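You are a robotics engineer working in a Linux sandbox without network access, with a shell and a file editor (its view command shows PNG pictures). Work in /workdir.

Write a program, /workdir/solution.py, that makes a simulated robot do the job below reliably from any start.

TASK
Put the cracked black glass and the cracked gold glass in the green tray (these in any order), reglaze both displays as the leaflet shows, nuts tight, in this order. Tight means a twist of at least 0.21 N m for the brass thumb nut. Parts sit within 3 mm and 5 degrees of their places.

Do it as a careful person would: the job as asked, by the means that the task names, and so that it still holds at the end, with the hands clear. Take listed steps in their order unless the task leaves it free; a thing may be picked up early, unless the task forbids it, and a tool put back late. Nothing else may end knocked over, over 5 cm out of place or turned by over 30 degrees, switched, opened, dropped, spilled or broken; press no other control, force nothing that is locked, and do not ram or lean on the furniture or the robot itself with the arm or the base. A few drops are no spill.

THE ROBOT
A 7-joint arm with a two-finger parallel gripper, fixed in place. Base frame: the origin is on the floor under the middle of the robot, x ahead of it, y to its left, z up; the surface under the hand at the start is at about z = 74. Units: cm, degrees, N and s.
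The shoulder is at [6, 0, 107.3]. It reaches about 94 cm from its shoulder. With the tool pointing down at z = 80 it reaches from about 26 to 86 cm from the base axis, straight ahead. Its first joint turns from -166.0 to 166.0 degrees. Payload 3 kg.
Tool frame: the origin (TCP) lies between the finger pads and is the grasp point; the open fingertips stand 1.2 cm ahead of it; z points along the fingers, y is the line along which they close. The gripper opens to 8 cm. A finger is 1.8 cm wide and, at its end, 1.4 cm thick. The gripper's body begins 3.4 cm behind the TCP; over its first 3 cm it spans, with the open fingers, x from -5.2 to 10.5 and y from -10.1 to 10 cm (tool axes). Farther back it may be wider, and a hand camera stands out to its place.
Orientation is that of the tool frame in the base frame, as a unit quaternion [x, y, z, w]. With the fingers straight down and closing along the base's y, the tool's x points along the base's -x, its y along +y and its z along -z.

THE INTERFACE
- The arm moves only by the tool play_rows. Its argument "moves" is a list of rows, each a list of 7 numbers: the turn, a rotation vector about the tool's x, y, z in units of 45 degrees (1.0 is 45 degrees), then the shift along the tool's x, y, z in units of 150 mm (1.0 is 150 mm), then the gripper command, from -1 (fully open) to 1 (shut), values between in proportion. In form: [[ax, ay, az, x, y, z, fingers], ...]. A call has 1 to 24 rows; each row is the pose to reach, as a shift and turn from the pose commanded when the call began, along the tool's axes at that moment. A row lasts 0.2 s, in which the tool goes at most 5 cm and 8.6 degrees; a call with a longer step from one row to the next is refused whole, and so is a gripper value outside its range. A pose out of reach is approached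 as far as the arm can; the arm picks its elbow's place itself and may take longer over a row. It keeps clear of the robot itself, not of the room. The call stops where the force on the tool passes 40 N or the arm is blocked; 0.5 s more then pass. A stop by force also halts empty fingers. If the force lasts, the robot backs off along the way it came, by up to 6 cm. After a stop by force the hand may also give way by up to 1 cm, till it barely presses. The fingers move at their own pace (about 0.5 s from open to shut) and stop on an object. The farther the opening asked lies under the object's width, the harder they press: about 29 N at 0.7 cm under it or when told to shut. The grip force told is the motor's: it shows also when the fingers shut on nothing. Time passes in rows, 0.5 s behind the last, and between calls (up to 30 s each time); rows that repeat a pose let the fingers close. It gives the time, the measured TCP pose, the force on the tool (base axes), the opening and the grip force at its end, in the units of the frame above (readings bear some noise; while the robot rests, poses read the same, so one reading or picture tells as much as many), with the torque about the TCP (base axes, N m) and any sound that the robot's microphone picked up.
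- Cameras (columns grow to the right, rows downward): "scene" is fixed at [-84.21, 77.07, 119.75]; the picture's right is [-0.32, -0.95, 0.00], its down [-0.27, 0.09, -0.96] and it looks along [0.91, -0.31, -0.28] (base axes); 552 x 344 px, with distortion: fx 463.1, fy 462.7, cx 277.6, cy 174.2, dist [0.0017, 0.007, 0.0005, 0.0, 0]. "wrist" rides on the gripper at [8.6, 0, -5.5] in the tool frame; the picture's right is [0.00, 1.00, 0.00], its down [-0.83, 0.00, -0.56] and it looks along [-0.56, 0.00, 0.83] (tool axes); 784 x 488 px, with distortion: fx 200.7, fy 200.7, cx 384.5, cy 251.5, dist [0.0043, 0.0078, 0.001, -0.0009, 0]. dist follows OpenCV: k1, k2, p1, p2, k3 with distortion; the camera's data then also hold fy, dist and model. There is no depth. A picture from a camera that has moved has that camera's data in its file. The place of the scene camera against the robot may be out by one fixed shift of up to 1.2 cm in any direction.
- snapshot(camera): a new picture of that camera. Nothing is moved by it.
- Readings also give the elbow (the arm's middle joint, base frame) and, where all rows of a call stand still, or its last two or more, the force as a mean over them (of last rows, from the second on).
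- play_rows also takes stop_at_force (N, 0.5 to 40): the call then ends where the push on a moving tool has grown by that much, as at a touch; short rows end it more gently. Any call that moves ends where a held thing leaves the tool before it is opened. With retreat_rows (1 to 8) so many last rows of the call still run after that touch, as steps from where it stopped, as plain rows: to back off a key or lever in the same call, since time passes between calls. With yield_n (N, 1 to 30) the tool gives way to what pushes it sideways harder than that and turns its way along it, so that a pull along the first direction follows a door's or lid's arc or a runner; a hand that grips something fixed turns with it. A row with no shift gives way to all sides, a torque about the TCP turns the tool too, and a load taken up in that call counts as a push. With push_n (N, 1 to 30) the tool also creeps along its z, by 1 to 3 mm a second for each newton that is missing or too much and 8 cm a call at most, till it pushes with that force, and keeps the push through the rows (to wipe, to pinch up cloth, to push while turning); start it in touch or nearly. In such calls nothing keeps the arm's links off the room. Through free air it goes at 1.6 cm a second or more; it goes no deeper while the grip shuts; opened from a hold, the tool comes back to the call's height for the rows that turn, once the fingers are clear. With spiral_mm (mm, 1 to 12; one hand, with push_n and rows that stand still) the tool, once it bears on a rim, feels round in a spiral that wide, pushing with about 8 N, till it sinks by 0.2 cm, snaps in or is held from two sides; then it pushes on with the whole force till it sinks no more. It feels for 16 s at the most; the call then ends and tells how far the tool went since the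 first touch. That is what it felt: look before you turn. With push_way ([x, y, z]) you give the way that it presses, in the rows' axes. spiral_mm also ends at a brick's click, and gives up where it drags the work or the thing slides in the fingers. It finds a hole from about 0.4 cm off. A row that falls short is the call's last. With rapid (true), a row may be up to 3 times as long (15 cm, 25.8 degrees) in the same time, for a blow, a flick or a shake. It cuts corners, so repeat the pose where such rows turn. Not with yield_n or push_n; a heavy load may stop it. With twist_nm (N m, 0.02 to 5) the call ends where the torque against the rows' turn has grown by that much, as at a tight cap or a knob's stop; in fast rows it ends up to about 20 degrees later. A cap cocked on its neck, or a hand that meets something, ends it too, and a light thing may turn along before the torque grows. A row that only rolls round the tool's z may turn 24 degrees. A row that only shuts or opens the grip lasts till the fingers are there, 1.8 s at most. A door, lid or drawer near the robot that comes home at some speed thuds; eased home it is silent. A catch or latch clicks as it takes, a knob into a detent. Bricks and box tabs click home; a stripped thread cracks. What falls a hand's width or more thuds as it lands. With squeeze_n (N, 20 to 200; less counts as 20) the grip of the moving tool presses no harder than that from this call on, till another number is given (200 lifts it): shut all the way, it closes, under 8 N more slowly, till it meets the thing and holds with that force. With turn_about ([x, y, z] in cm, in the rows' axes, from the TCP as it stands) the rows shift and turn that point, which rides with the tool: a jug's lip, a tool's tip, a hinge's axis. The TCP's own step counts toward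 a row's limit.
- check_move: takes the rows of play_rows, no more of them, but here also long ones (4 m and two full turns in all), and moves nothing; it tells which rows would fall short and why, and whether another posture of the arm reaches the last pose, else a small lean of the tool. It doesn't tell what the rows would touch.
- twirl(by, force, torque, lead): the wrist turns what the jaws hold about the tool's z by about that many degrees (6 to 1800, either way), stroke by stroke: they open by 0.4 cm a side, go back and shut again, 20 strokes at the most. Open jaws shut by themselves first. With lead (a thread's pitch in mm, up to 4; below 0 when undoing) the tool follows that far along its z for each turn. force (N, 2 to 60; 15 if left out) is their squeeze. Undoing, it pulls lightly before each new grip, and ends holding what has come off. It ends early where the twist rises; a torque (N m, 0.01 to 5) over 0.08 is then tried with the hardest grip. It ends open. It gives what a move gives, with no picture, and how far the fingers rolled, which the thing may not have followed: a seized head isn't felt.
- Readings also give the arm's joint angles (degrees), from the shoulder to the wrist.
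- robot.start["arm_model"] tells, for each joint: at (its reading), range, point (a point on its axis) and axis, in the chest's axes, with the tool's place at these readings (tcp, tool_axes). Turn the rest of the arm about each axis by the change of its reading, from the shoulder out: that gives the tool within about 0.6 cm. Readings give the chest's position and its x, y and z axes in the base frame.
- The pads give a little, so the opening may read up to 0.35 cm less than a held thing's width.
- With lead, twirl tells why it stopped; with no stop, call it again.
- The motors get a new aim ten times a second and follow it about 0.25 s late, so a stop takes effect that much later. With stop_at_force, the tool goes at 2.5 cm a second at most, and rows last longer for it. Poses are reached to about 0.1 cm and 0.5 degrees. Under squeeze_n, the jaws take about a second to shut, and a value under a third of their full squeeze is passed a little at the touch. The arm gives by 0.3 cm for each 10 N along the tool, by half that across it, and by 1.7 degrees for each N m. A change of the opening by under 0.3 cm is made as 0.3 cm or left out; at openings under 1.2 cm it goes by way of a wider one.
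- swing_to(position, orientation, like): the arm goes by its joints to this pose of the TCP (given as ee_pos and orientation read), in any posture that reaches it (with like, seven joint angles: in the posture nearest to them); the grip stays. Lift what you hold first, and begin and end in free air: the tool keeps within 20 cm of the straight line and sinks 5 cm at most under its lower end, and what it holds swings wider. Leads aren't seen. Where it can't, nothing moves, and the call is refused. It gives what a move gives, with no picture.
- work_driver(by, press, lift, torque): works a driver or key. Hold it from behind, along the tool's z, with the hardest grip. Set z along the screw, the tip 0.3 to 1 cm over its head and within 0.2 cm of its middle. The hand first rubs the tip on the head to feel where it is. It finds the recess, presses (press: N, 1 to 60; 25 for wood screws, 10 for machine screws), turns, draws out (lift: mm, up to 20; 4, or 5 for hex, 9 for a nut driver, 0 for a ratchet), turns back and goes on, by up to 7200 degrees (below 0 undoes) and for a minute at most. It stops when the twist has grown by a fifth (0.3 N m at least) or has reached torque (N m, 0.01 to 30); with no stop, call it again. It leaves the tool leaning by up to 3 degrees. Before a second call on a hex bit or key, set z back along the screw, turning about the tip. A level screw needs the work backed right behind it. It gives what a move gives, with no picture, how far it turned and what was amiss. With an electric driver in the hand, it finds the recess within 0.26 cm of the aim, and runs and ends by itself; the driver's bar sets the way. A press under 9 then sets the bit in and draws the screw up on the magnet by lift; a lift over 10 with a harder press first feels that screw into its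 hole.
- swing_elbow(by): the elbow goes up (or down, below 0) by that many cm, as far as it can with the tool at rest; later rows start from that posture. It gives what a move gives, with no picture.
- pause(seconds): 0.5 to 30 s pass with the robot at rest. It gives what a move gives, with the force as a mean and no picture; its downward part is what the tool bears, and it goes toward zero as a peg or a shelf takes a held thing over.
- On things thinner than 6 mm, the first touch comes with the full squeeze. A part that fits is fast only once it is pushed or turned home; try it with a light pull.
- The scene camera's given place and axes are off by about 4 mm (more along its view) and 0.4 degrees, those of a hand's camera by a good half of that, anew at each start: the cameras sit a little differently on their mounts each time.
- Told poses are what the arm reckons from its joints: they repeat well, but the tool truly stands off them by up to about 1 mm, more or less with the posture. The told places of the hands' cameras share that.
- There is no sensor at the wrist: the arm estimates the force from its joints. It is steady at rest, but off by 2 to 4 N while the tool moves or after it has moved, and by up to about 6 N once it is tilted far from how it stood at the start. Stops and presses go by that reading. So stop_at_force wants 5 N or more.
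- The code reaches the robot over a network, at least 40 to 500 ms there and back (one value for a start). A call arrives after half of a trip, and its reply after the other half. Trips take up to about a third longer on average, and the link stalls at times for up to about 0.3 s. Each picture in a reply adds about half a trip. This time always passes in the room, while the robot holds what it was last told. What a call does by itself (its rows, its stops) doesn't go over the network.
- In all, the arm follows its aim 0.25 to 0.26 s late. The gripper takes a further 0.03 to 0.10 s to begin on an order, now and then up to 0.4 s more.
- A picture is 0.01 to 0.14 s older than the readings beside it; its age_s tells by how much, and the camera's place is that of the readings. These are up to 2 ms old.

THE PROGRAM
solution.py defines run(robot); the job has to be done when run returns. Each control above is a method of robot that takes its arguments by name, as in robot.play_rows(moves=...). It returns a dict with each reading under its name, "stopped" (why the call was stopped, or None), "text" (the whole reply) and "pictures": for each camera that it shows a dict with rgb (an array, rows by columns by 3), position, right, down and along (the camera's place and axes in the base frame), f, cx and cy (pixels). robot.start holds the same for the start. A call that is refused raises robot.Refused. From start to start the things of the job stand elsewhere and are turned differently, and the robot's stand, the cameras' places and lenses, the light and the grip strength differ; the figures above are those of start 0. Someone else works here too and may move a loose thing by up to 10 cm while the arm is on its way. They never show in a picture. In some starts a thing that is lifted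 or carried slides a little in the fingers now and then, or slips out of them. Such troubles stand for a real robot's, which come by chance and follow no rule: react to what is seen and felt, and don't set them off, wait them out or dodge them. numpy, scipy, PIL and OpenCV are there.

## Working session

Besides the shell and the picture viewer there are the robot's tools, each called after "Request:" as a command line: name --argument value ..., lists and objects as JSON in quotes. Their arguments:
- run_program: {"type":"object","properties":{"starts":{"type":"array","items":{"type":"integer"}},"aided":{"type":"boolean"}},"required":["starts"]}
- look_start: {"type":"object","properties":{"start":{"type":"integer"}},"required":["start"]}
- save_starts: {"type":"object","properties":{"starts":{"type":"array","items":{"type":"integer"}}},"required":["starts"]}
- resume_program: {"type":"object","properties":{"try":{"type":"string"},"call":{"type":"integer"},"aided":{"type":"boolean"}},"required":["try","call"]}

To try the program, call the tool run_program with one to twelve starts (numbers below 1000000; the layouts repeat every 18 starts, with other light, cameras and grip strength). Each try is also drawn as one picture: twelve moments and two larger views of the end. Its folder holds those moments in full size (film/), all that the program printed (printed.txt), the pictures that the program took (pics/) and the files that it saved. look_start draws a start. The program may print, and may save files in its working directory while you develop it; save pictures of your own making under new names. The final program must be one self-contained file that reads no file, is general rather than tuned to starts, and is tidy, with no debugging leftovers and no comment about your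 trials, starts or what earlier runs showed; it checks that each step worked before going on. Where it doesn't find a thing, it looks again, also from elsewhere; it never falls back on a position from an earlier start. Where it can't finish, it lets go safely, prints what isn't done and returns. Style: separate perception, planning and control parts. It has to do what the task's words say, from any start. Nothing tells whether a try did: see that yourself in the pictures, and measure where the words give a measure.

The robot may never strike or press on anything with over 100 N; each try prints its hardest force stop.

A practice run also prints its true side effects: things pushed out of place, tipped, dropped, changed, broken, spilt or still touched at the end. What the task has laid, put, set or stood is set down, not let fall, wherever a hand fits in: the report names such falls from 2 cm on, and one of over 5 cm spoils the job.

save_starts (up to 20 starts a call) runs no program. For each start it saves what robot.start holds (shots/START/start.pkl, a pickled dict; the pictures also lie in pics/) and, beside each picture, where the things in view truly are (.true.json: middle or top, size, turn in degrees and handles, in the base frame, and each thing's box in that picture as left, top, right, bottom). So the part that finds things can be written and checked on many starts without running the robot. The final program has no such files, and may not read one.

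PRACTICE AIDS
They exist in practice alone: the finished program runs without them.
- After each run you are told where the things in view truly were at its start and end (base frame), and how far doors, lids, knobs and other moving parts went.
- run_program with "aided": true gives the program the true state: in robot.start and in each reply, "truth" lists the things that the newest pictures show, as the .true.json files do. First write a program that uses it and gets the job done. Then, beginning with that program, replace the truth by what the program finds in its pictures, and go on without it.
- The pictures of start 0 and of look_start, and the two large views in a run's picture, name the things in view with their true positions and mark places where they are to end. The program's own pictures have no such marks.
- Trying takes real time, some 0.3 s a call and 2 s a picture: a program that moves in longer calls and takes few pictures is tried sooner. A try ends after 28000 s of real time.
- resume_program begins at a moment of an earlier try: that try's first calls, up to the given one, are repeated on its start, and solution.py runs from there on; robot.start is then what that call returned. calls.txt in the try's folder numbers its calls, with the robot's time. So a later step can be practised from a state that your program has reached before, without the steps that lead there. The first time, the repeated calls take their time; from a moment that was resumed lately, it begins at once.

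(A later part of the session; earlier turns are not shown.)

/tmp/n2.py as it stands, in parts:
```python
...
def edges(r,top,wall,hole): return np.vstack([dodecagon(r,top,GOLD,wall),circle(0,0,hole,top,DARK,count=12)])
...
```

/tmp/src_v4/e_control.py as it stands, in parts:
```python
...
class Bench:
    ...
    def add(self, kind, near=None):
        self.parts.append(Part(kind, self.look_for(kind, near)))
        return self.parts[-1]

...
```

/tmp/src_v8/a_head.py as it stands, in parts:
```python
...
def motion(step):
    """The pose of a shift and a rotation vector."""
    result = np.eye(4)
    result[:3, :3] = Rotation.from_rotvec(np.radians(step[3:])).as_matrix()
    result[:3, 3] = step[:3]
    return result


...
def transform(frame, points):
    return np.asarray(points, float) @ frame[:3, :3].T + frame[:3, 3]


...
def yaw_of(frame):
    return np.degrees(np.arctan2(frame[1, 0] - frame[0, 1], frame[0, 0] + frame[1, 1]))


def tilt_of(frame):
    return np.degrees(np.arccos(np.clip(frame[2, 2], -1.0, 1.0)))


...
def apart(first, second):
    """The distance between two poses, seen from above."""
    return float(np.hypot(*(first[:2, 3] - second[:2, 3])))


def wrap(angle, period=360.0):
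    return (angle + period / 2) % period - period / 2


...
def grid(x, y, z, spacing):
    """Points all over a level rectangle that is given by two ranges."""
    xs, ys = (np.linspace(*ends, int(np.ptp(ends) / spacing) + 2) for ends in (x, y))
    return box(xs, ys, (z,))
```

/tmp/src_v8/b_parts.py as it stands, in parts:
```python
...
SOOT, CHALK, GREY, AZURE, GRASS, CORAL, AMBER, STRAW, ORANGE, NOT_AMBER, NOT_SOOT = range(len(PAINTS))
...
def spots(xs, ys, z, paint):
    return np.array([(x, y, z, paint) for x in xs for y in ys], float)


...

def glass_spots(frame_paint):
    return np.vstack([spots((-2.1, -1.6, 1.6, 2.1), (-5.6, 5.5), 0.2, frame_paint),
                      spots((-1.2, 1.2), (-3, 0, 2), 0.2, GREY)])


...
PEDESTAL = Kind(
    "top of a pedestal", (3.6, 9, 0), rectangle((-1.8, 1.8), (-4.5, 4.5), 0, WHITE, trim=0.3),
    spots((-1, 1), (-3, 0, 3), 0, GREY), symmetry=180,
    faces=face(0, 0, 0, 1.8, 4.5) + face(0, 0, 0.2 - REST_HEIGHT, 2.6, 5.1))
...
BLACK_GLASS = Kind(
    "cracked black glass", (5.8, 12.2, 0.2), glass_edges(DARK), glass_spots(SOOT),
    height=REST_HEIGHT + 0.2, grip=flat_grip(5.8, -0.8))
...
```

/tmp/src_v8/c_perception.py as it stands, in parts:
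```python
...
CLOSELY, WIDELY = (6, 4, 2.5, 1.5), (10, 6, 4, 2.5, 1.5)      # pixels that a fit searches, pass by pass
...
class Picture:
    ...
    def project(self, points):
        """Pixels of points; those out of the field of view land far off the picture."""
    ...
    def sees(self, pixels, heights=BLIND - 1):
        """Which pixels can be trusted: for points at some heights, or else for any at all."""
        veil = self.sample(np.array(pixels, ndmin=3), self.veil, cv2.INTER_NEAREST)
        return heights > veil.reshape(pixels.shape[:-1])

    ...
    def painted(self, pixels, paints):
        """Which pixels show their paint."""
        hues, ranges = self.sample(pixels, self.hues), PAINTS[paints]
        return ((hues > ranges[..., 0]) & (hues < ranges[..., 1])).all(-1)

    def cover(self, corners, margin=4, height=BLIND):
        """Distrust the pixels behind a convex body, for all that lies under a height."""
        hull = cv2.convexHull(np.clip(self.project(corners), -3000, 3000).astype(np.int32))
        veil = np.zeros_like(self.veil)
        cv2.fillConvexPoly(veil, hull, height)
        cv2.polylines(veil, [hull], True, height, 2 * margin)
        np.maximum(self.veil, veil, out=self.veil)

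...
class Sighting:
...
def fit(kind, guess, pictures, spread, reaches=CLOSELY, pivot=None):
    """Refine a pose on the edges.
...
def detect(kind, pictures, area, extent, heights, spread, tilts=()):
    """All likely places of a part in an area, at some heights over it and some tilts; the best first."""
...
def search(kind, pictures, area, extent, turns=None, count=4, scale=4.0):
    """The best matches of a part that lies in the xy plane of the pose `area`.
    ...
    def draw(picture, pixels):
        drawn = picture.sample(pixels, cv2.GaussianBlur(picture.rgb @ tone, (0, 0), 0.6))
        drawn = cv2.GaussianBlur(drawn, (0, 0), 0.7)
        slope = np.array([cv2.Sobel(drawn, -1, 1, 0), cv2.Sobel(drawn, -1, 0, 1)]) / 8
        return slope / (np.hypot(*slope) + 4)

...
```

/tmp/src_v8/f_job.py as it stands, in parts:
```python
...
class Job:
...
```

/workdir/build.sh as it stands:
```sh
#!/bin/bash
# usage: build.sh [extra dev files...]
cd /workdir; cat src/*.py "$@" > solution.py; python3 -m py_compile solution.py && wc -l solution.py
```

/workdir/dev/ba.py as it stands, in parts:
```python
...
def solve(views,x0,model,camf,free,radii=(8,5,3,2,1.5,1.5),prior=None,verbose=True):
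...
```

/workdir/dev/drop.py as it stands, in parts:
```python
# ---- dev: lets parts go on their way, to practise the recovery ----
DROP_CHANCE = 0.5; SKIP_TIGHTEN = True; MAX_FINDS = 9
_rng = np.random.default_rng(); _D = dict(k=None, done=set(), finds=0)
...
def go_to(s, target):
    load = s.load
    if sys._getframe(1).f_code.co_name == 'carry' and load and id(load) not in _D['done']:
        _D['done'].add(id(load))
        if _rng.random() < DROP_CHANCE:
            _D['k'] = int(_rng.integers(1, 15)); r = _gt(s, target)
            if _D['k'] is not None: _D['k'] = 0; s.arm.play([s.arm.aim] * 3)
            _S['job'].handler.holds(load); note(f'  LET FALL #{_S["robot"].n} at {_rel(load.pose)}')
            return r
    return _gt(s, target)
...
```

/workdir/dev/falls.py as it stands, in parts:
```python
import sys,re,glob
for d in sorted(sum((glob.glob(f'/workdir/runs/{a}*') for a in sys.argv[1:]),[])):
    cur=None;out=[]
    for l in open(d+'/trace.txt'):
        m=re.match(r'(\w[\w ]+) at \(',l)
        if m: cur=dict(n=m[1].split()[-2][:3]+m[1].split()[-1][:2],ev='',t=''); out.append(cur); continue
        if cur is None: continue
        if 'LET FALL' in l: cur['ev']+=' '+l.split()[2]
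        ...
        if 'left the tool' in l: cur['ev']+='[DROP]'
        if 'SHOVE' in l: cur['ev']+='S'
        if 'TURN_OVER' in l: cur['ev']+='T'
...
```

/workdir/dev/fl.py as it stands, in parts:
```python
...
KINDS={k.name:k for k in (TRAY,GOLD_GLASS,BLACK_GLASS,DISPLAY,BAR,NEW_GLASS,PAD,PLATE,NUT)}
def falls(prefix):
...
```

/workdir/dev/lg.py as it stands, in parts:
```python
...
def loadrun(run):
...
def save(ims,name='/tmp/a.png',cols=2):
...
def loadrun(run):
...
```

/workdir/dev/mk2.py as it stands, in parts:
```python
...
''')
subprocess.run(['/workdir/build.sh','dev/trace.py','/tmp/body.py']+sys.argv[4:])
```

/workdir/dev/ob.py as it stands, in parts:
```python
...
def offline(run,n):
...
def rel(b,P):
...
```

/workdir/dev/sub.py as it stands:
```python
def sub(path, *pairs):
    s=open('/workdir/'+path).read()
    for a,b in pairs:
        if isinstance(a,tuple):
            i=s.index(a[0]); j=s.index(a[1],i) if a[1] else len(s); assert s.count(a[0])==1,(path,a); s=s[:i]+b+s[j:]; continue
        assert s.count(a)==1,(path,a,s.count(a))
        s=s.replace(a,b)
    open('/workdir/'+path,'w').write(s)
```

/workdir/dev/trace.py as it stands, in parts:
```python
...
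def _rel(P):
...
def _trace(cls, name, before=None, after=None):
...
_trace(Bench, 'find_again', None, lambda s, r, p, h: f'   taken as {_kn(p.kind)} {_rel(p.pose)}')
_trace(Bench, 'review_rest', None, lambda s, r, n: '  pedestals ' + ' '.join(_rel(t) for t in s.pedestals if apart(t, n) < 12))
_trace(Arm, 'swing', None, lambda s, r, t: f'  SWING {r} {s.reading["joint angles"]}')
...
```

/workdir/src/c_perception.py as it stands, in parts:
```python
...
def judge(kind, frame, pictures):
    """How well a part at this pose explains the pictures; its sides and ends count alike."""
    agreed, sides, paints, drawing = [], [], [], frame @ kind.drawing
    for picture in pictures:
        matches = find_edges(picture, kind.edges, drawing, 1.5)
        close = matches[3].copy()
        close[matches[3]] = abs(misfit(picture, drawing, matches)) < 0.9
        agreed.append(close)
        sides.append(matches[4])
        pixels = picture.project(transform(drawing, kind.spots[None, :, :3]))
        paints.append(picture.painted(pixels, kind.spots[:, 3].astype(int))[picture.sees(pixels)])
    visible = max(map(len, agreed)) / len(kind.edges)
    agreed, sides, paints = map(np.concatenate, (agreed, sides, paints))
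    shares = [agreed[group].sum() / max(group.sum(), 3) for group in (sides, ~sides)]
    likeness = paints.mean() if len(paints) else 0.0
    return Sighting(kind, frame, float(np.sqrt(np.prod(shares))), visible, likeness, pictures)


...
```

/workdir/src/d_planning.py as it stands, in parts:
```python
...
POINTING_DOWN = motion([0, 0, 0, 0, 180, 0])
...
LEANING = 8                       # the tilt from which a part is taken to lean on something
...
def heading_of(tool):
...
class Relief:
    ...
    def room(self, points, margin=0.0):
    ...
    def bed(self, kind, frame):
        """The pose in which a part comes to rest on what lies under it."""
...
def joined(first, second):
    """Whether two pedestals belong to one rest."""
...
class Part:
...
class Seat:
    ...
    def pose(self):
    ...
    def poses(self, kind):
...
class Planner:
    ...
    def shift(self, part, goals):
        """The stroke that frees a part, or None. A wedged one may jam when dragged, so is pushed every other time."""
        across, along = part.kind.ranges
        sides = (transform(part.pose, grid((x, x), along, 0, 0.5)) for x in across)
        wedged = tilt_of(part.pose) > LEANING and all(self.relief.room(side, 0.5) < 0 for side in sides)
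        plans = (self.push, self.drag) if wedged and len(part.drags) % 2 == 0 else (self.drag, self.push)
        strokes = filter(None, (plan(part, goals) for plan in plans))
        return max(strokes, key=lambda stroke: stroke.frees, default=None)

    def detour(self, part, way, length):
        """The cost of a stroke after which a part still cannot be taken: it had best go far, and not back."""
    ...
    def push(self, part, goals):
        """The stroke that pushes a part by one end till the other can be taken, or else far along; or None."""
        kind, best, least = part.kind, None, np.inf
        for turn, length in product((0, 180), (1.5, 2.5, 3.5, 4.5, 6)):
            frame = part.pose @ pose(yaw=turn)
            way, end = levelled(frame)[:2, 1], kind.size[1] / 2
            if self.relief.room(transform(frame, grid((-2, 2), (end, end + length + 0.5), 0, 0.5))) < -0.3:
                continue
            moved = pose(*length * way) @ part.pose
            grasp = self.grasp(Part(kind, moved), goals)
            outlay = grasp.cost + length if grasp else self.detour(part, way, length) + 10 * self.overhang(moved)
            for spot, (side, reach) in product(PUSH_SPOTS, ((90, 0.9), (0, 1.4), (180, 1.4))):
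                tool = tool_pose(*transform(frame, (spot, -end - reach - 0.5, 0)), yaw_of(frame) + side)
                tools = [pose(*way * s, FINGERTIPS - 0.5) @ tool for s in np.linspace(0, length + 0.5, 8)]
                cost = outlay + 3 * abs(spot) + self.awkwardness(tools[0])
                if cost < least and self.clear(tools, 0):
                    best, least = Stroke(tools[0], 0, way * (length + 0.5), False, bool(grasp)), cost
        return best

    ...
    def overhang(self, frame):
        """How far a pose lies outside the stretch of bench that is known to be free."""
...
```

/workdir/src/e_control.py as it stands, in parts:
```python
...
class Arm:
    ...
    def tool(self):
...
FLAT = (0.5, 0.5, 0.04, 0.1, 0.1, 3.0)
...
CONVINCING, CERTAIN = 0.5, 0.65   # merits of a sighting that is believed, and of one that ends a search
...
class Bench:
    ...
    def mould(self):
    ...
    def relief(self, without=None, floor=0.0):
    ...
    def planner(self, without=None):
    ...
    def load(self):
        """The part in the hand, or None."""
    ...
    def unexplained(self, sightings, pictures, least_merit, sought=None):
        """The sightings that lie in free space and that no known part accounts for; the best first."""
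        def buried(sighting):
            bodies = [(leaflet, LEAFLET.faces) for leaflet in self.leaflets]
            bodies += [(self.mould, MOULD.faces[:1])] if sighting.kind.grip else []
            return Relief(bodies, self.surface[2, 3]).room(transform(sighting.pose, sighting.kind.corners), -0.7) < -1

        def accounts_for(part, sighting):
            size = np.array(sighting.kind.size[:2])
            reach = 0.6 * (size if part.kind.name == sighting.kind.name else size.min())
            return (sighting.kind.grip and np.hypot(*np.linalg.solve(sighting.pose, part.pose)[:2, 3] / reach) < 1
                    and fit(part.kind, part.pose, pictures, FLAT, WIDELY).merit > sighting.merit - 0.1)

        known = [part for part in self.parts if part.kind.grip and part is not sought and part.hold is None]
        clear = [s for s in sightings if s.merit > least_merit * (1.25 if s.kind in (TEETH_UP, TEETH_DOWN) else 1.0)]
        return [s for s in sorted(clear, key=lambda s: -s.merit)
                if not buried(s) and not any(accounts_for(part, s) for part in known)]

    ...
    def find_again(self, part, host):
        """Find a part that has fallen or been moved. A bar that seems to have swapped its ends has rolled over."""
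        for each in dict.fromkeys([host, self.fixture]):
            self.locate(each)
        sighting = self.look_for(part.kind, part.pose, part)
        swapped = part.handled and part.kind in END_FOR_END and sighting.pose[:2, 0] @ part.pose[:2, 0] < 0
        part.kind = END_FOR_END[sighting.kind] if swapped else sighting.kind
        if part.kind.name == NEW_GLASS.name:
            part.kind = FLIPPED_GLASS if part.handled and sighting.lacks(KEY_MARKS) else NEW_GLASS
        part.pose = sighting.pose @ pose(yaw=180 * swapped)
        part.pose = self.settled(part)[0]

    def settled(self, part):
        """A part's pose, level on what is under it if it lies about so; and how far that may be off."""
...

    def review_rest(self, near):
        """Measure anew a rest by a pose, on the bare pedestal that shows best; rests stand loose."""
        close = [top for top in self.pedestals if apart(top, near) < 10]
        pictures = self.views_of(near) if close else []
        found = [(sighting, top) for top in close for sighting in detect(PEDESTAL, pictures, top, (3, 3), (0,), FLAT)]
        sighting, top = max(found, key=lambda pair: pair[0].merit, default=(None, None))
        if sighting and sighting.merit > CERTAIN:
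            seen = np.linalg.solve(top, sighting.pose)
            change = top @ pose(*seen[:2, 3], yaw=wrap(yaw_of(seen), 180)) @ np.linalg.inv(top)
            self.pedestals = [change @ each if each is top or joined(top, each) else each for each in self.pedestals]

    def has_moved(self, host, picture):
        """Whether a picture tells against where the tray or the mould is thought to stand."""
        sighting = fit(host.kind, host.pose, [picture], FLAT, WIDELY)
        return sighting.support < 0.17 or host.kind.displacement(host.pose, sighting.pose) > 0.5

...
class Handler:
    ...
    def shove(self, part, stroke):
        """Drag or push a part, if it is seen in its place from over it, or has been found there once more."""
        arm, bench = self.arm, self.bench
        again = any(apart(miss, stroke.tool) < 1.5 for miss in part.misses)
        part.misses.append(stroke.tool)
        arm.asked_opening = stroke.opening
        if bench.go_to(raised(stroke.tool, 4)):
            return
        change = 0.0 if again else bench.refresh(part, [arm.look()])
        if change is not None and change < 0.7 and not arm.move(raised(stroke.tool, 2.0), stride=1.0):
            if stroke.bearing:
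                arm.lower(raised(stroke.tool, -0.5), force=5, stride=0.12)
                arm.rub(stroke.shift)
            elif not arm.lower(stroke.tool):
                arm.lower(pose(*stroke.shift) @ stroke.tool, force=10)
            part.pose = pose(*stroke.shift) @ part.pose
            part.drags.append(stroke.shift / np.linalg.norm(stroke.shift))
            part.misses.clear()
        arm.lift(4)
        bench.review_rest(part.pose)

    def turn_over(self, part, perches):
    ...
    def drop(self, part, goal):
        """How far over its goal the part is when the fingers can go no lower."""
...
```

```bash
cd /workdir && sed -n 5,26p src/b_parts.py | cut -c1-140; sed -n 40,58p src/c_perception.py
cat > /tmp/v.py <<'EOF'
exec(open('/workdir/dev/ob.py').read())
from multiprocessing import Pool
def job(run):
    M,cal,E=loadrun(run); out=[]
    E=[e for e in E[11:] if e['label'].startswith('look<view') and e['truth']][:60:2]
    for e in E:
        p=None
        for t in e['truth']:
            if t['name'] in ('cracked black glass','bare display') and 'centre' in t and t['tilt']<6 and np.hypot(*(np.array(t['centre'][:2])-e['tool'][:2,3]))<9:
                p=p or pic(e,cal); P=pose(*t['centre'],t['yaw'])
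                under=[u['name'][8:12] for u in e['truth'] if u is not t and u['name'] in KINDS and 'centre' in u and KINDS[u['name']].flat and np.hypot(*(np.array(u['centre'][:2])-P[:2,3]))<3.5]
                if t['name']=='bare display' and under: continue
                px=p.project(transform(P,BLACK_GLASS.spots[None,8:,:3])); ok=p.sees(px)
                if ok.sum()>3: out.append((t['name'],''.join(under),[p.painted(px,np.full(6,k))[ok].mean() for k in (GREY,NOT_SOOT)]))
    return out
with Pool(2) as p: R=sum(p.map(job,[d.split('/')[-1] for d in glob.glob('/workdir/runs/09[56]_*')]),[])
for key in sorted({r[:2] for r in R}):
    v=np.array([r[2] for r in R if r[:2]==key]); print(key,len(v),v.mean(0),np.percentile(v,10,axis=0))
EOF
OMP_NUM_THREADS=1 timeout 570 python3 /tmp/v.py
```

```text
# A part's origin is the middle of its underside. Its edges are rows of
# (point, outward normal, depth of the wall under the edge, index of a tone);
# the tone is the mix of red, green and blue that is greater inside the edge
# (or, for a shiny part, just different).
# Its spots are rows of (point, index of a paint); a paint is a range of
# redness, of yellowness and of lightness. Its faces are the rectangles that a
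# hand meets from above, each as the pose of its middle and its two half sizes.

TONES = np.array([(-.22, -.65, -.13), (.2, .3, .5), (-.7, 0, .7), (.7, 0, -.7),
                  (.7, -.7, 0), (-.7, .7, 0), (.3, 0, -1), (-1, 0, .4), (-.4, 0, .9)], np.float32)
DARK, WHITE, BLUE, YELLOW, RED, GREEN, GOLD, TINTED, SHINY = range(len(TONES))

PAINTS = np.array([[(-.05, .05), (-.04, .065), (0, .72)], [(-.04, .045), (-.04, .055), (.85, 9)],
                   [(-.05, .05), (-.04, .055), (0, 9)], [(-1, -.06), (-1, -.02), (0, 9)],
                   [(-1, -.1), (.08, 1), (0, 9)], [(.18, .38), (.03, .15), (0, 9)],
                   [(.03, .3), (.12, .4), (0, 9)], [(.01, .13), (.1, .25), (0, 9)],
                   [(.085, .22), (.1, .24), (0, 9)], [(-1, 1), (-1, .125), (0, 9)],
                   [(-1, 1), (-1, 1), (.55, 9)]])
SOOT, CHALK, GREY, AZURE, GRASS, CORAL, AMBER, STRAW, ORANGE, NOT_AMBER, NOT_SOOT = range(len(PAINTS))


def line(start, end, z, tone, wall=0.0, trim=0.2):
        """Pixels of points; those out of the field of view land far off the picture."""
        camera = self.camera
        local = (points - camera[:3, 3]) @ camera[:3, :3]
        depth = np.maximum(local[..., 2], 1e-3)
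        x, y = np.clip(local[..., 0] / depth, -3, 3), np.clip(local[..., 1] / depth, -3, 3)
        df, dx, dy, dk = self.calibration.values[6:]
        fx, fy, cx, cy = self.lens
        k1, k2, p1, p2, k3 = self.distortion
        r2 = x * x + y * y
        radial = 1 + r2 * (k1 + dk + r2 * (k2 + r2 * k3))
        u = (fx + df) * (x * radial + 2 * p1 * x * y + p2 * (r2 + 2 * x * x)) + cx + dx - 0.5
        v = (fy + df) * (y * radial + p1 * (r2 + 2 * y * y) + 2 * p2 * x * y) + cy + dy - 0.5
        return np.stack([u, v], axis=-1)

    def sample(self, pixels, image=None, mode=cv2.INTER_LINEAR):
        grid = pixels.astype(np.float32)
        return cv2.remap(self.rgb if image is None else image, grid[..., 0], grid[..., 1], mode,
                         borderMode=cv2.BORDER_REPLICATE)

('bare display', '') 191 [0.97 0.19] [0.83 0.  ]
('cracked black glass', '') 12 [0.46 1.  ] [0.17 1.  ]
('cracked black glass', 'gold') 2 [0.25 1.  ] [0.18 1.  ]
('cracked black glass', 'play') 49 [1.   0.81] [1.  0.5]
```

```bash
cd /workdir && cat > /tmp/v.py <<'EOF'
exec(open('/workdir/dev/ob.py').read())
from multiprocessing import Pool
sp=BLACK_GLASS.spots.copy(); sp[8:,3]=NOT_SOOT; NEWK=replace(BLACK_GLASS,spots=sp)
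def job(run):
    try:
        M,cal,E=loadrun(run); P=[pic(e,cal) for e in E[10:16] if abs(e['tool'][2,3]-M[2,3]-24)<1][:3]; out=[]
        for k in (BLACK_GLASS,NEWK):
            S=detect(k,P,M@pose(z=-2),(54,33),(k.height,),FLAT); out+=[S[0].merit,S[1].merit if len(S)>1 else 0]; pos=S[0].pose
        es=[e for e in E[13:40] if apart(e['tool'],pos)<2.5 and e['tool'][2,3]-pos[2,3]<6][:2]
        for e in es: out+=[fit(k,pos,[pic(e,cal)],FLAT,WIDELY).merit for k in (BLACK_GLASS,NEWK)]
        return run,np.array(out)
    except Exception as x: return run,repr(x)
runs=[d.split('/')[-1] for p in ('096','089','090') for d in sorted(glob.glob(f'/workdir/runs/{p}_*'))]
with Pool(2) as p:
    for r in p.imap(job,runs): print(*r)
EOF
OMP_NUM_THREADS=1 timeout 570 python3 /tmp/v.py | grep -v "cal support"
```

```text
096_start1809 [0.85 0.43 0.82 0.43]
096_start1812 [0.89 0.46 0.88 0.46 0.91 0.81 0.81 0.75]
096_start1813 [0.79 0.4  0.78 0.29 0.82 0.82 0.76 0.76]
096_start1814 [0.78 0.46 0.76 0.45]
096_start1815 [0.88 0.45 0.85 0.45 0.77 0.62]
096_start1816 [0.89 0.42 0.85 0.35 0.4  0.35 0.83 0.67]
096_start1817 [0.9  0.44 0.87 0.4  0.83 0.77 0.82 0.82]
096_start1818 [0.78 0.43 0.77 0.42 1.   0.82 0.78 0.72]
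096_start1820 [0.78 0.42 0.72 0.34 0.96 0.96 0.98 0.94]
096_start1822 [0.82 0.37 0.79 0.39 0.84 0.72 0.73 0.73]
096_start1823 [0.83 0.37 0.78 0.35 0.23 0.18]
096_start1825 [0.88 0.38 0.88 0.39 0.91 0.84 0.85 0.79]
089_start1806 [0.77 0.47 0.76 0.47 0.96 0.78 0.77 0.71]
089_start1808 [0.89 0.49 0.86 0.47 0.8  0.68 0.77 0.71]
089_start1816 [0.86 0.4  0.81 0.35 0.98 0.8  0.78 0.72]
089_start1824 [0.78 0.46 0.77 0.44 0.99 0.81 0.76 0.71]
089_start1852 [0.87 0.42 0.84 0.46 1.   0.82 0.77 0.77]
089_start1878 [0.71 0.4  0.7  0.4  0.89 0.73 0.77 0.71]
089_start1880 [0.86 0.44 0.8  0.44 0.87 0.77 0.77 0.75]
089_start1898 [0.8  0.49 0.78 0.43 0.87 0.78 0.76 0.71]
089_start1962 [0.81 0.44 0.8  0.39 0.97 0.83 0.79 0.76]
089_start700 [0.79 0.42 0.78 0.36 0.92 0.85 0.8  0.8 ]
090_start800 [0.92 0.38 0.88 0.39 0.86 0.76 0.76 0.7 ]
090_start801 [0.82 0.45 0.79 0.45 0.81 0.71 0.91 0.88]
090_start802 [0.81 0.39 0.77 0.31 0.98 0.98 0.81 0.81]
090_start803 [0.89 0.4  0.88 0.49 0.25 0.2  0.3  0.22]
090_start804 [0.85 0.45 0.83 0.32 0.88 0.82 0.62 0.6 ]
090_start805 [0.82 0.42 0.81 0.35 0.85 0.79 0.79 0.74]
090_start806 [0.75 0.4  0.74 0.4  0.8  0.65 0.72 0.62]
090_start807 [0.88 0.42 0.79 0.42 0.85 0.68 0.76 0.7 ]
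090_start808 [0.88 0.39 0.85 0.4  0.99 0.89 0.8  0.77]
090_start809 [0.86 0.4  0.83 0.42 0.86 0.77 0.8  0.74]
090_start810 [0.76 0.47 0.74 0.43 0.99 0.81 0.78 0.7 ]
090_start811 [0.79 0.45 0.76 0.41 0.98 0.91 0.93 0.86]
```

```bash
cd /workdir && cat > /tmp/e.py <<'EOF'
exec(open('/workdir/dev/sub.py').read())
sub('src/b_parts.py',
 ('def glass_spots(frame_paint):','def glass_spots(frame_paint, window_paint=GREY):'),
 ('spots((-1.2, 1.2), (-3, 0, 2), 0.2, GREY)])','spots((-1.2, 1.2), (-3, 0, 2), 0.2, window_paint)])'),
 ('glass_spots(SOOT),','glass_spots(SOOT, NOT_SOOT),'))
sub('src/e_control.py',
 (('        def accounts_for(part, sighting):','        known = [part for part'),'''        def accounts_for(part, sighting):
            kind, size = sighting.kind, np.array(sighting.kind.size[:2])
            same = part.kind.name == kind.name
            if not same and sighting.support > 0.7 and (kind is BLACK_GLASS or not kind.flat):
                return False      # a part is still seen when one of these lies on it
            reach = 0.6 * (size if same else size.min())
            return (kind.grip and np.hypot(*np.linalg.solve(sighting.pose, part.pose)[:2, 3] / reach) < 1
                    and fit(part.kind, part.pose, pictures, FLAT, WIDELY).merit > sighting.merit - 0.1)

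'''),
 ('''        part.pose = sighting.pose @ pose(yaw=180 * swapped)
''','''        part.pose = sighting.pose @ pose(yaw=180 * swapped)
        self.review_neighbours(part, sighting.pictures)
'''),
 (('    def review_rest(self, near):','    def has_moved('),'''    def review_neighbours(self, stray, pictures):
        """Measure anew the rests and the waiting parts round a stray one, which may have pushed them aside."""
        def moved(kind, frame):
            close = apart(frame, stray.pose) < 8 + max(kind.size[:2]) / 2
            for sighting in detect(kind, pictures, frame, (3, 3), (0,), FLAT)[:1] if close else ():
                seen = np.linalg.solve(frame, sighting.pose)
                turn = wrap(yaw_of(seen), min(kind.symmetry, 180))
                if sighting.merit > CERTAIN and abs(turn) < 30:
                    return sighting.merit, frame @ pose(*seen[:2, 3], yaw=turn) @ np.linalg.inv(frame)
            return 0.0, pose()

        for part in self.parts:
            if part.kind.grip and not part.handled and part is not stray:
                part.pose = moved(part.kind, part.pose)[1] @ part.pose
        changes = [(*moved(PEDESTAL, top), top) for top in self.pedestals]
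        for index, top in enumerate(self.pedestals):
            own = [change for change in changes if change[2] is top or joined(change[2], top)]
            self.pedestals[index] = max(own, key=lambda change: change[0])[1] @ top

'''),
 ('''        bench.review_rest(part.pose)
''',''))
sub('dev/trace.py',("""_trace(Bench, 'review_rest', None, lambda s, r, n: '  pedestals ' + ' '.join(_rel(t) for t in s.pedestals if apart(t, n) < 12))""",
"""_trace(Bench, 'review_neighbours', lambda s, *a: _S.update(was=[p.pose for p in s.parts] + list(s.pedestals)) or '  review', lambda s, r, *a: '   MOVED ' + ' '.join(f'{n} {_rel(b)} by {apart(a, b):.1f}/{wrap(yaw_of(b)-yaw_of(a)):.0f}' for n, a, b in zip([p.kind.name[-7:] for p in s.parts] + ['rest'] * 9, _S['was'], [p.pose for p in s.parts] + s.pedestals) if apart(a, b) > .25))"""))
EOF
python3 /tmp/e.py; cat > /tmp/v.py <<'EOF'
exec(open('/workdir/dev/ob.py').read())
ims=[]
for run,n,c0,at in (('096_start1822',2,176,(-15.36,-13.85,-2,-.8)),('096_start1823',8,467,(-34.39,-12.72,-1.92,174.7)),('096_start1820',8,418,(-35.27,-11.34,-.5,5.7)),('096_start1820',8,443,(-35.08,-10.12,-.7,2.3)),('096_start1820',8,543,(-34.96,-9.3,-1.86,2.7))):
    b,part,seat=offline(run,n); M,cal,E=loadrun(run); part.pose=M@pose(*at); part.handled=True
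    for p in b.parts: p.handled=p.handled or bool(p.host)
    i=next(i for i,e in enumerate(E) if e['call']>c0 and abs(wrap(heading_of(np.linalg.solve(M,e['tool']))-150))<3); P=[pic(e,cal) for e in E[i:i+3]]
    for p in P:
        for top in b.pedestals: p.cover(transform(top, PEDESTAL.corners), 1, top[2, 3] - 1.2)
    for top in b.pedestals:
        if apart(top,part.pose)<12.5: print('   ped',rel(b,top),[(rel(b,s.pose),round(float(s.merit),2)) for s in detect(PEDESTAL,P,top,(3,3),(0,),FLAT)[:1]])
    was=[p.pose for p in b.parts]+list(b.pedestals); t=time.time(); b.review_neighbours(part,P)
    print(run,E[i]['call'],round(time.time()-t,1),[(n,rel(b,y),round(float(apart(x,y)),2)) for n,x,y in zip([p.kind.name for p in b.parts]+['rest']*9,was,[p.pose for p in b.parts]+b.pedestals) if apart(x,y)>0])
    print('   truth',[(t['name'],rel(b,pose(*t['centre'],t['yaw']))) for t in E[i+1]['truth'] if 'centre' in t and ('rest' in t['name'] or 'bar' in t['name'][-3:]) and apart(pose(*t['centre']),part.pose)<16])
    ims.append(draw(P[1],[(transform(top,PEDESTAL.edges[:,:3]),(0,255,0)) for top in b.pedestals],(230,20,560,340),k=1,gamma=.9))
save(ims,cols=5)
EOF
python3 /tmp/v.py
```

```text
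   ped (-20.34 -10.36 0.50 y-0.8 t0.0,0.0) [('(-20.38 -10.57 0.47 y-0.8 t-0.0,-0.0)', 0.99)]
096_start1822 186 0.4 [('black guide bar', '(-4.22 -16.25 -2.00 y19.1 t0.0,0.0)', 1.23), ('rest', '(-20.38 -10.57 0.50 y-0.8 t0.0,0.0)', 0.21), ('rest', '(-29.60 -10.54 0.50 y-1.2 t0.0,0.0)', 0.2)]
   truth [('black guide bar', '(-4.31 -16.34 -1.30 y-160.9 t0.0,-0.0)'), ('display rest', '(-25.03 -10.49 -0.80 y-0.9 t0.0,0.0)')]
   ped (-40.10 -8.59 0.50 y173.7 t0.0,-0.0) [('(-38.70 -8.51 0.46 y-6.8 t0.0,0.0)', 0.21)]
   ped (-28.02 -11.93 0.50 y-6.1 t0.0,0.0) [('(-27.54 -12.09 0.41 y173.0 t-0.0,0.0)', 0.98)]
096_start1823 477 0.1 [('rest', '(-18.41 -13.23 0.50 y-6.9 t0.0,0.0)', 0.56), ('rest', '(-27.54 -12.09 0.50 y-7.0 t0.0,0.0)', 0.51)]
   truth [('press pad rest', '(-39.06 -12.64 -0.79 y-6.1 t0.0,0.0)'), ('display rest', '(-23.01 -12.58 -0.79 y-7.1 t0.0,0.0)')]
   ped (-38.50 -11.21 0.50 y2.7 t0.0,0.0) [('(-39.70 -11.31 0.45 y2.9 t-0.0,0.0)', 0.49)]
   ped (-29.03 -13.26 0.50 y10.6 t0.0,0.0) [('(-29.04 -13.29 0.39 y10.5 t-0.0,0.0)', 0.98)]
096_start1820 428 0.2 [('rest', '(-20.00 -11.63 0.50 y10.5 t0.0,0.0)', 0.05), ('rest', '(-29.04 -13.29 0.50 y10.5 t0.0,0.0)', 0.03)]
   truth [('press pad rest', '(-38.56 -11.21 -0.85 y3.1 t0.0,0.0)'), ('display rest', '(-24.56 -12.46 -0.85 y11.1 t0.0,0.0)')]
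   ped (-38.50 -11.21 0.50 y2.7 t0.0,0.0) [('(-39.27 -10.57 0.49 y-177.4 t0.0,0.0)', 0.66)]
   ped (-29.03 -13.26 0.50 y10.6 t0.0,0.0) [('(-29.04 -13.29 0.42 y10.6 t-0.0,0.0)', 0.94)]
096_start1820 453 0.2 [('rest', '(-39.27 -10.57 0.50 y2.6 t0.0,0.0)', 1.0), ('rest', '(-20.00 -11.62 0.50 y10.6 t0.0,0.0)', 0.04), ('rest', '(-29.04 -13.29 0.50 y10.6 t0.0,0.0)', 0.04)]
   truth [('press pad rest', '(-38.92 -10.57 -0.85 y2.1 t0.0,0.0)'), ('display rest', '(-24.56 -12.46 -0.85 y11.1 t0.0,0.0)')]
   ped (-38.50 -11.21 0.50 y2.7 t0.0,0.0) [('(-39.51 -9.81 0.46 y3.1 t-0.0,-0.0)', 0.71)]
   ped (-29.03 -13.26 0.50 y10.6 t0.0,0.0) [('(-28.93 -13.16 0.43 y10.0 t0.0,0.0)', 0.98)]
096_start1820 553 0.2 [('rest', '(-39.51 -9.81 0.50 y3.1 t0.0,0.0)', 1.73), ('rest', '(-19.87 -11.60 0.50 y9.9 t0.0,0.0)', 0.12), ('rest', '(-28.93 -13.16 0.50 y10.0 t0.0,0.0)', 0.14)]
   truth [('press pad rest', '(-39.41 -9.79 -0.85 y3.1 t0.0,0.0)'), ('display rest', '(-24.35 -12.39 -0.85 y10.1 t0.0,0.0)')]
```

View /tmp/a.png

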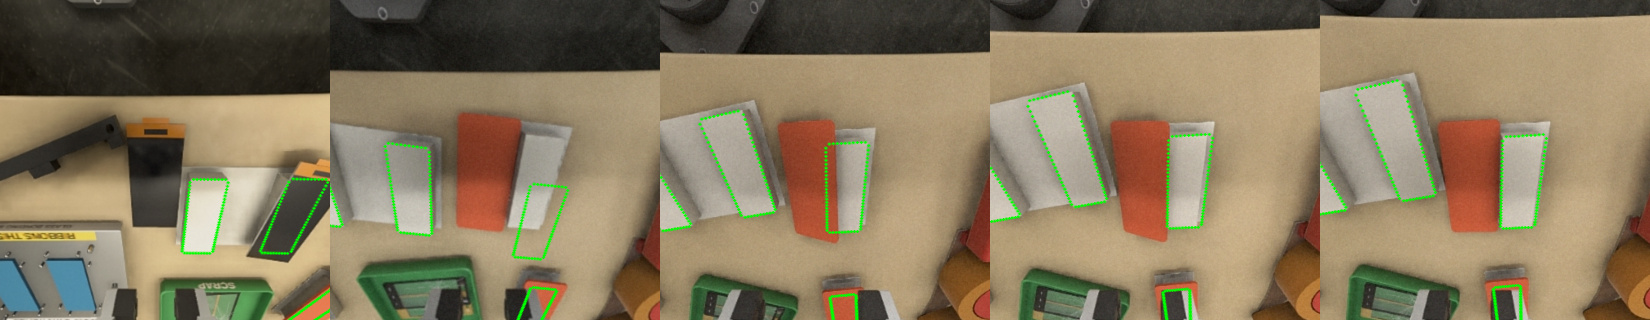

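```bash
cd /workdir && cat > /tmp/e.py <<'EOF'
exec(open('/workdir/dev/sub.py').read())
sub('src/e_control.py',
 ('detect(kind, pictures, frame, (3, 3), (0,), FLAT)[:1] if close','detect(kind, pictures, frame, (3.5, 5), (0,), FLAT)[:1] if close'),
 ('''        for part in self.parts:
            if part.kind.grip and not part.handled and part is not stray:''','''        for picture in pictures:
            picture.cover(transform(stray.pose, stray.kind.corners), 2)
        for part in self.parts:
            if part.kind.grip and not part.handled and part is not stray:'''))
sub('src/d_planning.py',
 (('''        """The stroke that frees a part, or None. A wedged''','''        strokes = filter(None'''),
  '''        """The stroke that frees a part, or None.

        One that leans may jam, or take its support along, when the fingers bear on it; it is pushed every other time.
        """
        pushed = tilt_of(part.pose) > LEANING and len(part.drags) % 2 == 0
        plans = (self.push, self.drag) if pushed else (self.drag, self.push)
'''),
 ('''            moved = pose(*length * way) @ part.pose
            grasp = self.grasp(Part(kind, moved), goals)
            outlay = grasp.cost + length if grasp else self.detour(part, way, length) + 10 * self.overhang(moved)
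''','''            moved = self.relief.bed(kind, pose(*length * way) @ part.pose)
            grasp = self.grasp(Part(kind, moved), goals)
            outlay = (grasp.cost + length if grasp else self.detour(part, way, length)) + 10 * self.overhang(moved)
'''))
EOF
python3 /tmp/e.py; python3 /tmp/v.py | grep -v truth | cut -c1-210
cat > /tmp/v2.py <<'EOF'
exec(open('/workdir/dev/ob.py').read())
def show(run,n,at,tilt):
    b,part,seat=offline(run,n); part.pose=b.mould@pose(*at)@motion([0,0,0,*tilt,0]); part.pose=b.settled(part)[0]
    t=time.time(); pl=b.planner(part); k=pl.shift(part,seat.poses(part.kind))
    print(run[-4:],part.kind.name,k and (rel(b,k.tool@POINTING_DOWN),k.shift@b.mould[:2,:2],'drag' if k.bearing else 'push',k.frees,rel(b,pl.relief.bed(part.kind,pose(*k.shift*(1-.5/np.linalg.norm(k.shift)))@part.pose))),round(time.time()-t,1))
show('096_start1823',8,(-35.89,-8.41,-.74,174.8),(.3,-29.4))
show('096_start1820',8,(-35.27,-11.34,-.52,5.7),(1.3,31.7))
show('090_start803',3,(-12.31,0.04,0.08,4.2),(-.3,-43.8))
show('095_start804',1,(-35.85,-7.41,-.51,-6.2),(.8,-29.6))
import re
for run in ('096_start1809','096_start1813','096_start1814','096_start1816','096_start1823','096_start1825','096_start1815'):
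    n=-1; L=open(f'/workdir/runs/{run}/trace.txt').read().split('\n'); seen=set()
    for i,l in enumerate(L):
        if re.match(r'\w[\w ]+ at \(',l): n+=1
        if 'taken as' in l and 'drag plan' in L[i+1] and n not in seen and 'FLIPPED' not in l:
            g=[float(x) for x in re.findall(r'-?[\d.]+',l)]
            if np.hypot(*g[4:6])>8: seen.add(n); print('   was',l[11:],L[i+2][-16:]); show(run,n,g[:4],g[4:6])
EOF
python3 /tmp/v2.py
```

```text
   ped (-20.34 -10.36 0.50 y-0.8 t0.0,0.0) [('(-20.38 -10.57 0.47 y-0.8 t-0.0,-0.0)', 0.99)]
096_start1822 186 0.4 [('black guide bar', '(-4.22 -16.25 -2.00 y19.1 t0.0,0.0)', 1.23), ('rest', '(-20.39 -10.56 0.50 y-0.9 t0.0,0.0)', 0.21), ('rest', '(-29.61 -10.53 0.50 y-1.3 t0.0,0.0)', 0.19)]
   ped (-40.10 -8.59 0.50 y173.7 t0.0,-0.0) [('(-38.70 -8.51 0.46 y-6.8 t0.0,0.0)', 0.21)]
   ped (-28.02 -11.93 0.50 y-6.1 t0.0,0.0) [('(-27.54 -12.09 0.41 y173.0 t-0.0,0.0)', 0.98)]
096_start1823 477 0.1 [('rest', '(-39.19 -12.73 0.50 y173.9 t0.0,-0.0)', 4.24), ('rest', '(-18.41 -13.23 0.50 y-6.9 t0.0,0.0)', 0.56), ('rest', '(-27.54 -12.09 0.50 y-7.0 t0.0,0.0)', 0.51)]
   ped (-38.50 -11.21 0.50 y2.7 t0.0,0.0) [('(-39.70 -11.31 0.45 y2.9 t-0.0,0.0)', 0.49)]
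   ped (-29.03 -13.26 0.50 y10.6 t0.0,0.0) [('(-29.04 -13.29 0.39 y10.5 t-0.0,0.0)', 0.98)]
096_start1820 428 0.1 [('rest', '(-20.00 -11.63 0.50 y10.5 t0.0,0.0)', 0.05), ('rest', '(-29.04 -13.29 0.50 y10.5 t0.0,0.0)', 0.03)]
   ped (-38.50 -11.21 0.50 y2.7 t0.0,0.0) [('(-39.27 -10.57 0.49 y-177.4 t0.0,0.0)', 0.66)]
   ped (-29.03 -13.26 0.50 y10.6 t0.0,0.0) [('(-29.04 -13.29 0.42 y10.6 t-0.0,0.0)', 0.94)]
096_start1820 453 0.1 [('rest', '(-38.80 -10.54 0.50 y2.4 t0.0,0.0)', 0.73), ('rest', '(-20.00 -11.62 0.50 y10.6 t0.0,0.0)', 0.04), ('rest', '(-29.04 -13.29 0.50 y10.6 t0.0,0.0)', 0.04)]
   ped (-38.50 -11.21 0.50 y2.7 t0.0,0.0) [('(-39.51 -9.81 0.46 y3.1 t-0.0,-0.0)', 0.71)]
   ped (-29.03 -13.26 0.50 y10.6 t0.0,0.0) [('(-28.93 -13.16 0.43 y10.0 t0.0,0.0)', 0.98)]
096_start1820 553 0.2 [('rest', '(-39.28 -9.80 0.50 y3.0 t0.0,0.0)', 1.61), ('rest', '(-19.87 -11.60 0.50 y9.9 t0.0,0.0)', 0.12), ('rest', '(-28.93 -13.16 0.50 y10.0 t0.0,0.0)', 0.14)]
1823 orange press pad ('(-35.69 -8.43 0.95 y179.9 t0.0,-0.0)', array([ 2.78, -0.25]), 'drag', True, '(-33.61 -8.62 -2.00 y174.8 t0.0,-1.3)') 11.6
1820 orange press pad ('(-35.06 -11.33 1.14 y-179.9 t0.0,-0.0)', array([0.95, 3.82]), 'drag', True, '(-34.44 -8.01 -0.65 y6.0 t0.2,25.1)') 8.3
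t803 bare display ('(-12.34 7.56 1.23 y-175.8 t0.0,-0.0)', array([ 0.48, -6.48]), 'push', False, '(-11.87 -5.94 -0.26 y3.3 t-2.2,-31.4)') 5.0
t804 cracked black glass ('(-35.01 0.55 0.32 y173.8 t-0.0,-0.0)', array([-0.7 , -6.46]), 'push', False, '(-36.50 -13.37 -0.65 y-6.4 t0.1,-28.0)') 6.4
   was  GOLD_GLASS (-23.04 -10.15 -0.38 y13.6 t0.2,-23.1) by [-1.53  6.32]
1809 cracked gold glass ('(-21.15 -17.92 0.29 y-166.4 t-0.0,-0.0)', array([-1.53,  6.32]), 'push', False, '(-24.45 -4.32 -0.41 y13.5 t-0.2,-31.5)') 3.7
   was  NEW_GLASS (28.34 -4.67 -0.91 y3.6 t0.1,-17.2) by [-0.31  4.99]
1813 new white glass ('(28.84 -12.65 -0.22 y3.6 t-0.0,-0.0)', array([-0.31,  4.99]), 'push', True, '(28.06 -0.18 -1.49 y4.0 t2.8,-0.4)') 2.3
   was  GOLD_GLASS (-22.03 -8.18 -0.47 y2.2 t0.4,-21.8) by [-0.25  6.5 ]
1814 cracked gold glass ('(-21.71 -16.17 0.18 y-177.8 t-0.0,-0.0)', array([-0.25,  6.5 ]), 'push', False, '(-22.26 -2.18 -0.31 y2.2 t0.4,-26.5)') 1.4
   was  BLACK_GLASS (-32.92 -7.74 -0.98 y2.5 t0.5,-19.4) by [-0.11  4.  ]
1814 cracked black glass ('(-33.28 0.25 -0.21 y-177.5 t0.0,-0.0)', array([ 0.28, -6.49]), 'push', True, '(-32.66 -13.73 -2.00 y2.5 t0.0,-0.4)') 8.9
   was  BLACK_GLASS (-31.75 -9.24 -0.57 y-4.2 t-0.0,-29.4) by [-0.85  2.84]
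1816 cracked black glass ('(-31.85 -9.23 0.80 y-180.0 t0.0,-0.0)', array([-0.85,  2.84]), 'drag', True, '(-32.45 -6.88 -0.65 y-4.2 t0.0,-27.9)') 6.4
   was  DISPLAY (-13.91 -8.57 -0.78 y12.1 t-3.9,-18.2) by [ 1.95 -8.8 ]
1823 bare display ('(-13.97 -8.57 0.61 y-165.1 t-0.0,-0.0)', array([ 1.95, -8.8 ]), 'drag', True, '(-12.07 -16.88 -2.00 y12.1 t-0.1,-0.3)') 9.9
   was  PAD (-35.89 -8.41 -0.60 y174.8 t0.3,-29.4) by [ 2.16 -7.62]
1823 orange press pad ('(-35.69 -8.43 0.95 y179.9 t0.0,-0.0)', array([ 2.78, -0.25]), 'drag', True, '(-33.61 -8.62 -2.00 y174.8 t0.0,-1.3)') 11.2
   was  NEW_GLASS (21.88 -7.79 -0.60 y8.2 t0.2,-23.8) by [-0.72  0.6 ]
1825 new white glass ('(21.80 -7.80 0.78 y0.1 t-0.0,-0.0)', array([-0.72,  0.6 ]), 'drag', True, '(21.54 -7.51 -1.80 y8.2 t0.0,-0.7)') 5.2
```

```bash
cd /workdir && cat > /tmp/e.py <<'EOF'
exec(open('/workdir/dev/sub.py').read())
sub('src/d_planning.py',
 ('product((0, 180), (1.5, 2.5, 3.5, 4.5, 6)):','product((0, 180), (1.5, 2.5, 3.5, 4.5, 6, 8, 10)):'),
 ('np.linspace(0, length + 0.5, 8)]','np.linspace(0, length + 0.5, 12)]'))
EOF
python3 /tmp/e.py; python3 /tmp/v2.py | grep -v "   was"
```

```text
1823 orange press pad ('(-35.19 -0.64 0.07 y174.8 t0.0,-0.0)', array([ -0.95, -10.46]), 'push', True, '(-36.80 -18.37 -0.75 y171.7 t-11.6,-1.5)') 12.1
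1820 orange press pad ('(-36.00 -3.58 0.47 y-174.3 t0.0,-0.0)', array([ 0.84, -8.46]), 'push', True, '(-34.48 -19.30 -0.57 y3.9 t6.7,16.0)') 8.3
t803 bare display ('(-12.34 7.56 1.23 y-175.8 t0.0,-0.0)', array([  0.77, -10.47]), 'push', True, '(-11.58 -9.93 -0.33 y9.3 t12.0,-11.5)') 5.2
t804 cracked black glass ('(-35.01 0.55 0.32 y173.8 t-0.0,-0.0)', array([ -1.13, -10.44]), 'push', True, '(-36.93 -17.35 -2.00 y-6.2 t0.0,-1.3)') 7.0
1809 cracked gold glass ('(-21.15 -17.92 0.29 y-166.4 t-0.0,-0.0)', array([-2.  ,  8.26]), 'push', True, '(-24.92 -2.37 -0.42 y10.6 t-14.4,-0.9)') 4.0
1813 new white glass ('(28.84 -12.65 -0.22 y3.6 t-0.0,-0.0)', array([-0.31,  4.99]), 'push', True, '(28.06 -0.18 -1.49 y4.0 t2.8,-0.4)') 2.4
1814 cracked gold glass ('(-21.71 -16.17 0.18 y-177.8 t-0.0,-0.0)', array([-0.25,  6.5 ]), 'push', False, '(-22.26 -2.18 -0.31 y2.2 t0.4,-26.5)') 1.5
1814 cracked black glass ('(-33.28 0.25 -0.21 y-177.5 t0.0,-0.0)', array([  0.46, -10.49]), 'push', True, '(-32.48 -17.73 -2.00 y2.5 t0.0,-0.4)') 9.4
1816 cracked black glass ('(-31.85 -9.23 0.80 y-180.0 t0.0,-0.0)', array([-0.85,  2.84]), 'drag', True, '(-32.45 -6.88 -0.65 y-4.2 t0.0,-27.9)') 7.7
1823 bare display ('(-13.97 -8.57 0.61 y-165.1 t-0.0,-0.0)', array([ 1.95, -8.8 ]), 'drag', True, '(-12.07 -16.88 -2.00 y12.1 t-0.1,-0.3)') 9.2
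1823 orange press pad ('(-35.19 -0.64 0.07 y174.8 t0.0,-0.0)', array([ -0.95, -10.46]), 'push', True, '(-36.80 -18.37 -0.75 y171.7 t-11.6,-1.5)') 10.4
1825 new white glass ('(21.80 -7.80 0.78 y0.1 t-0.0,-0.0)', array([-0.72,  0.6 ]), 'drag', True, '(21.54 -7.51 -1.80 y8.2 t0.0,-0.7)') 5.9
```

```bash
cd /workdir && cat > /tmp/e.py <<'EOF'
exec(open('/workdir/dev/sub.py').read())
sub('src/d_planning.py',
 (('''            if self.relief.room(transform(frame, grid((-2, 2), (end,''','''            for spot, (side, reach)'''),
  '''            moved = self.relief.bed(kind, pose(*length * way) @ part.pose)
            ahead = transform(frame, grid((-2, 2), (end, end + length + 0.5), 0, 0.5))
            if self.relief.room(ahead) < -0.3 or self.overhang(moved) > self.overhang(part.pose):
                continue
            grasp = self.grasp(Part(kind, moved), goals)
            outlay = grasp.cost + length if grasp else self.detour(part, way, length)
'''))
sub('dev/drop.py',("_D['k'] = int(_rng.integers(1, 15))","_D['k'] = int(_rng.integers(*DROP_ROWS))"),("DROP_CHANCE = 0.5;","DROP_ROWS = (1, 15); ONLY_FLAT = False; DROP_CHANCE = 0.5;"),
 ("if _rng.random() < DROP_CHANCE:","if _rng.random() < DROP_CHANCE and (load.kind.flat or not ONLY_FLAT):"))
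EOF
python3 /tmp/e.py; python3 /tmp/v2.py | grep -v "   was" | cut -c1-120 | head -5
python3 - <<'EOF'
import re,glob
for f in sorted(glob.glob('/workdir/runs/096*/trace.txt'))[:5]:
    at=None
    for l in open(f):
        m=re.match(r'(\w[\w ]+) at \((\S+) (\S+)',l)
        if m: at=(m[1][-9:],float(m[2]),float(m[3]))
        m=re.search(r'LET FALL #\d+ at \((\S+) (\S+)',l)
        if m: print(at[0],round(((float(m[1])-at[1])**2+(float(m[2])-at[2])**2)**.5,1),end='; ')
EOF
```

```text
1823 orange press pad ('(-35.69 -8.43 0.95 y179.9 t0.0,-0.0)', array([ 2.78, -0.25]), 'drag', True, '(-33.61 -8.62 -2.00
1820 orange press pad ('(-35.06 -11.33 1.14 y-179.9 t0.0,-0.0)', array([0.95, 3.82]), 'drag', True, '(-34.44 -8.01 -0.65
t803 bare display ('(-12.34 7.56 1.23 y-175.8 t0.0,-0.0)', array([  0.77, -10.47]), 'push', True, '(-11.58 -9.93 -0.33 y
t804 cracked black glass ('(-35.01 0.55 0.32 y173.8 t-0.0,-0.0)', array([ -1.13, -10.44]), 'push', True, '(-36.93 -17.35
1809 cracked gold glass ('(-21.15 -17.92 0.29 y-166.4 t-0.0,-0.0)', array([-2.  ,  8.26]), 'push', True, '(-24.92 -2.37 
e display 5.2; e display 26.1; guide bar 0.8; guide bar 9.4; press pad 36.2; ess plate 25.0; thumb nut 13.7; old glass 4.5; e display 25.1; e display 23.2; guide bar 12.2; ite glass 2.6; press pad 21.9; thumb nut 0.9; ack glass 2.3; guide bar 6.9; guide bar 7.9; ite glass 15.5; ite glass 3.7; ess plate 2.6; thumb nut 13.4; ack glass 19.1; e display 19.9; e display 28.5; guide bar 5.4; guide bar 0.7; ite glass 12.6; press pad 3.8; 
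```

```bash
cd /workdir && cat > /tmp/e.py <<'EOF'
exec(open('/workdir/dev/sub.py').read())
sub('dev/drop.py',("_D['k'] = int(_rng.integers(*DROP_ROWS))","_D['k'] = int(_rng.integers(*DROP_ROWS)) if load.kind.flat or not LATE_OTHERS else 999"),("ONLY_FLAT = False;","ONLY_FLAT = LATE_OTHERS = False;"))
EOF
python3 /tmp/e.py; cat > /tmp/few.py <<'EOF'

STAGE_CHANCE = 0.0; MAX_FINDS = 12; DROP_CHANCE = 0.75; DROP_ROWS = (1, 7); LATE_OTHERS = True
Job.run_nuts_down = lambda s: None
EOF
sed -i "s/if 'SHOVE' in l: cur\['ev'\]+='S'/if 'drag plan' in l: cur['ev']+={'True':'D','False':'S','None':'0'}[l.split()[2]]/" dev/falls.py; awk 'length>120{print FILENAME": "FNR}' src/*.py; ./build.sh dev/trace.py dev/drop.py dev/stage.py /tmp/few.py
```

```text
2118 solution.py
```

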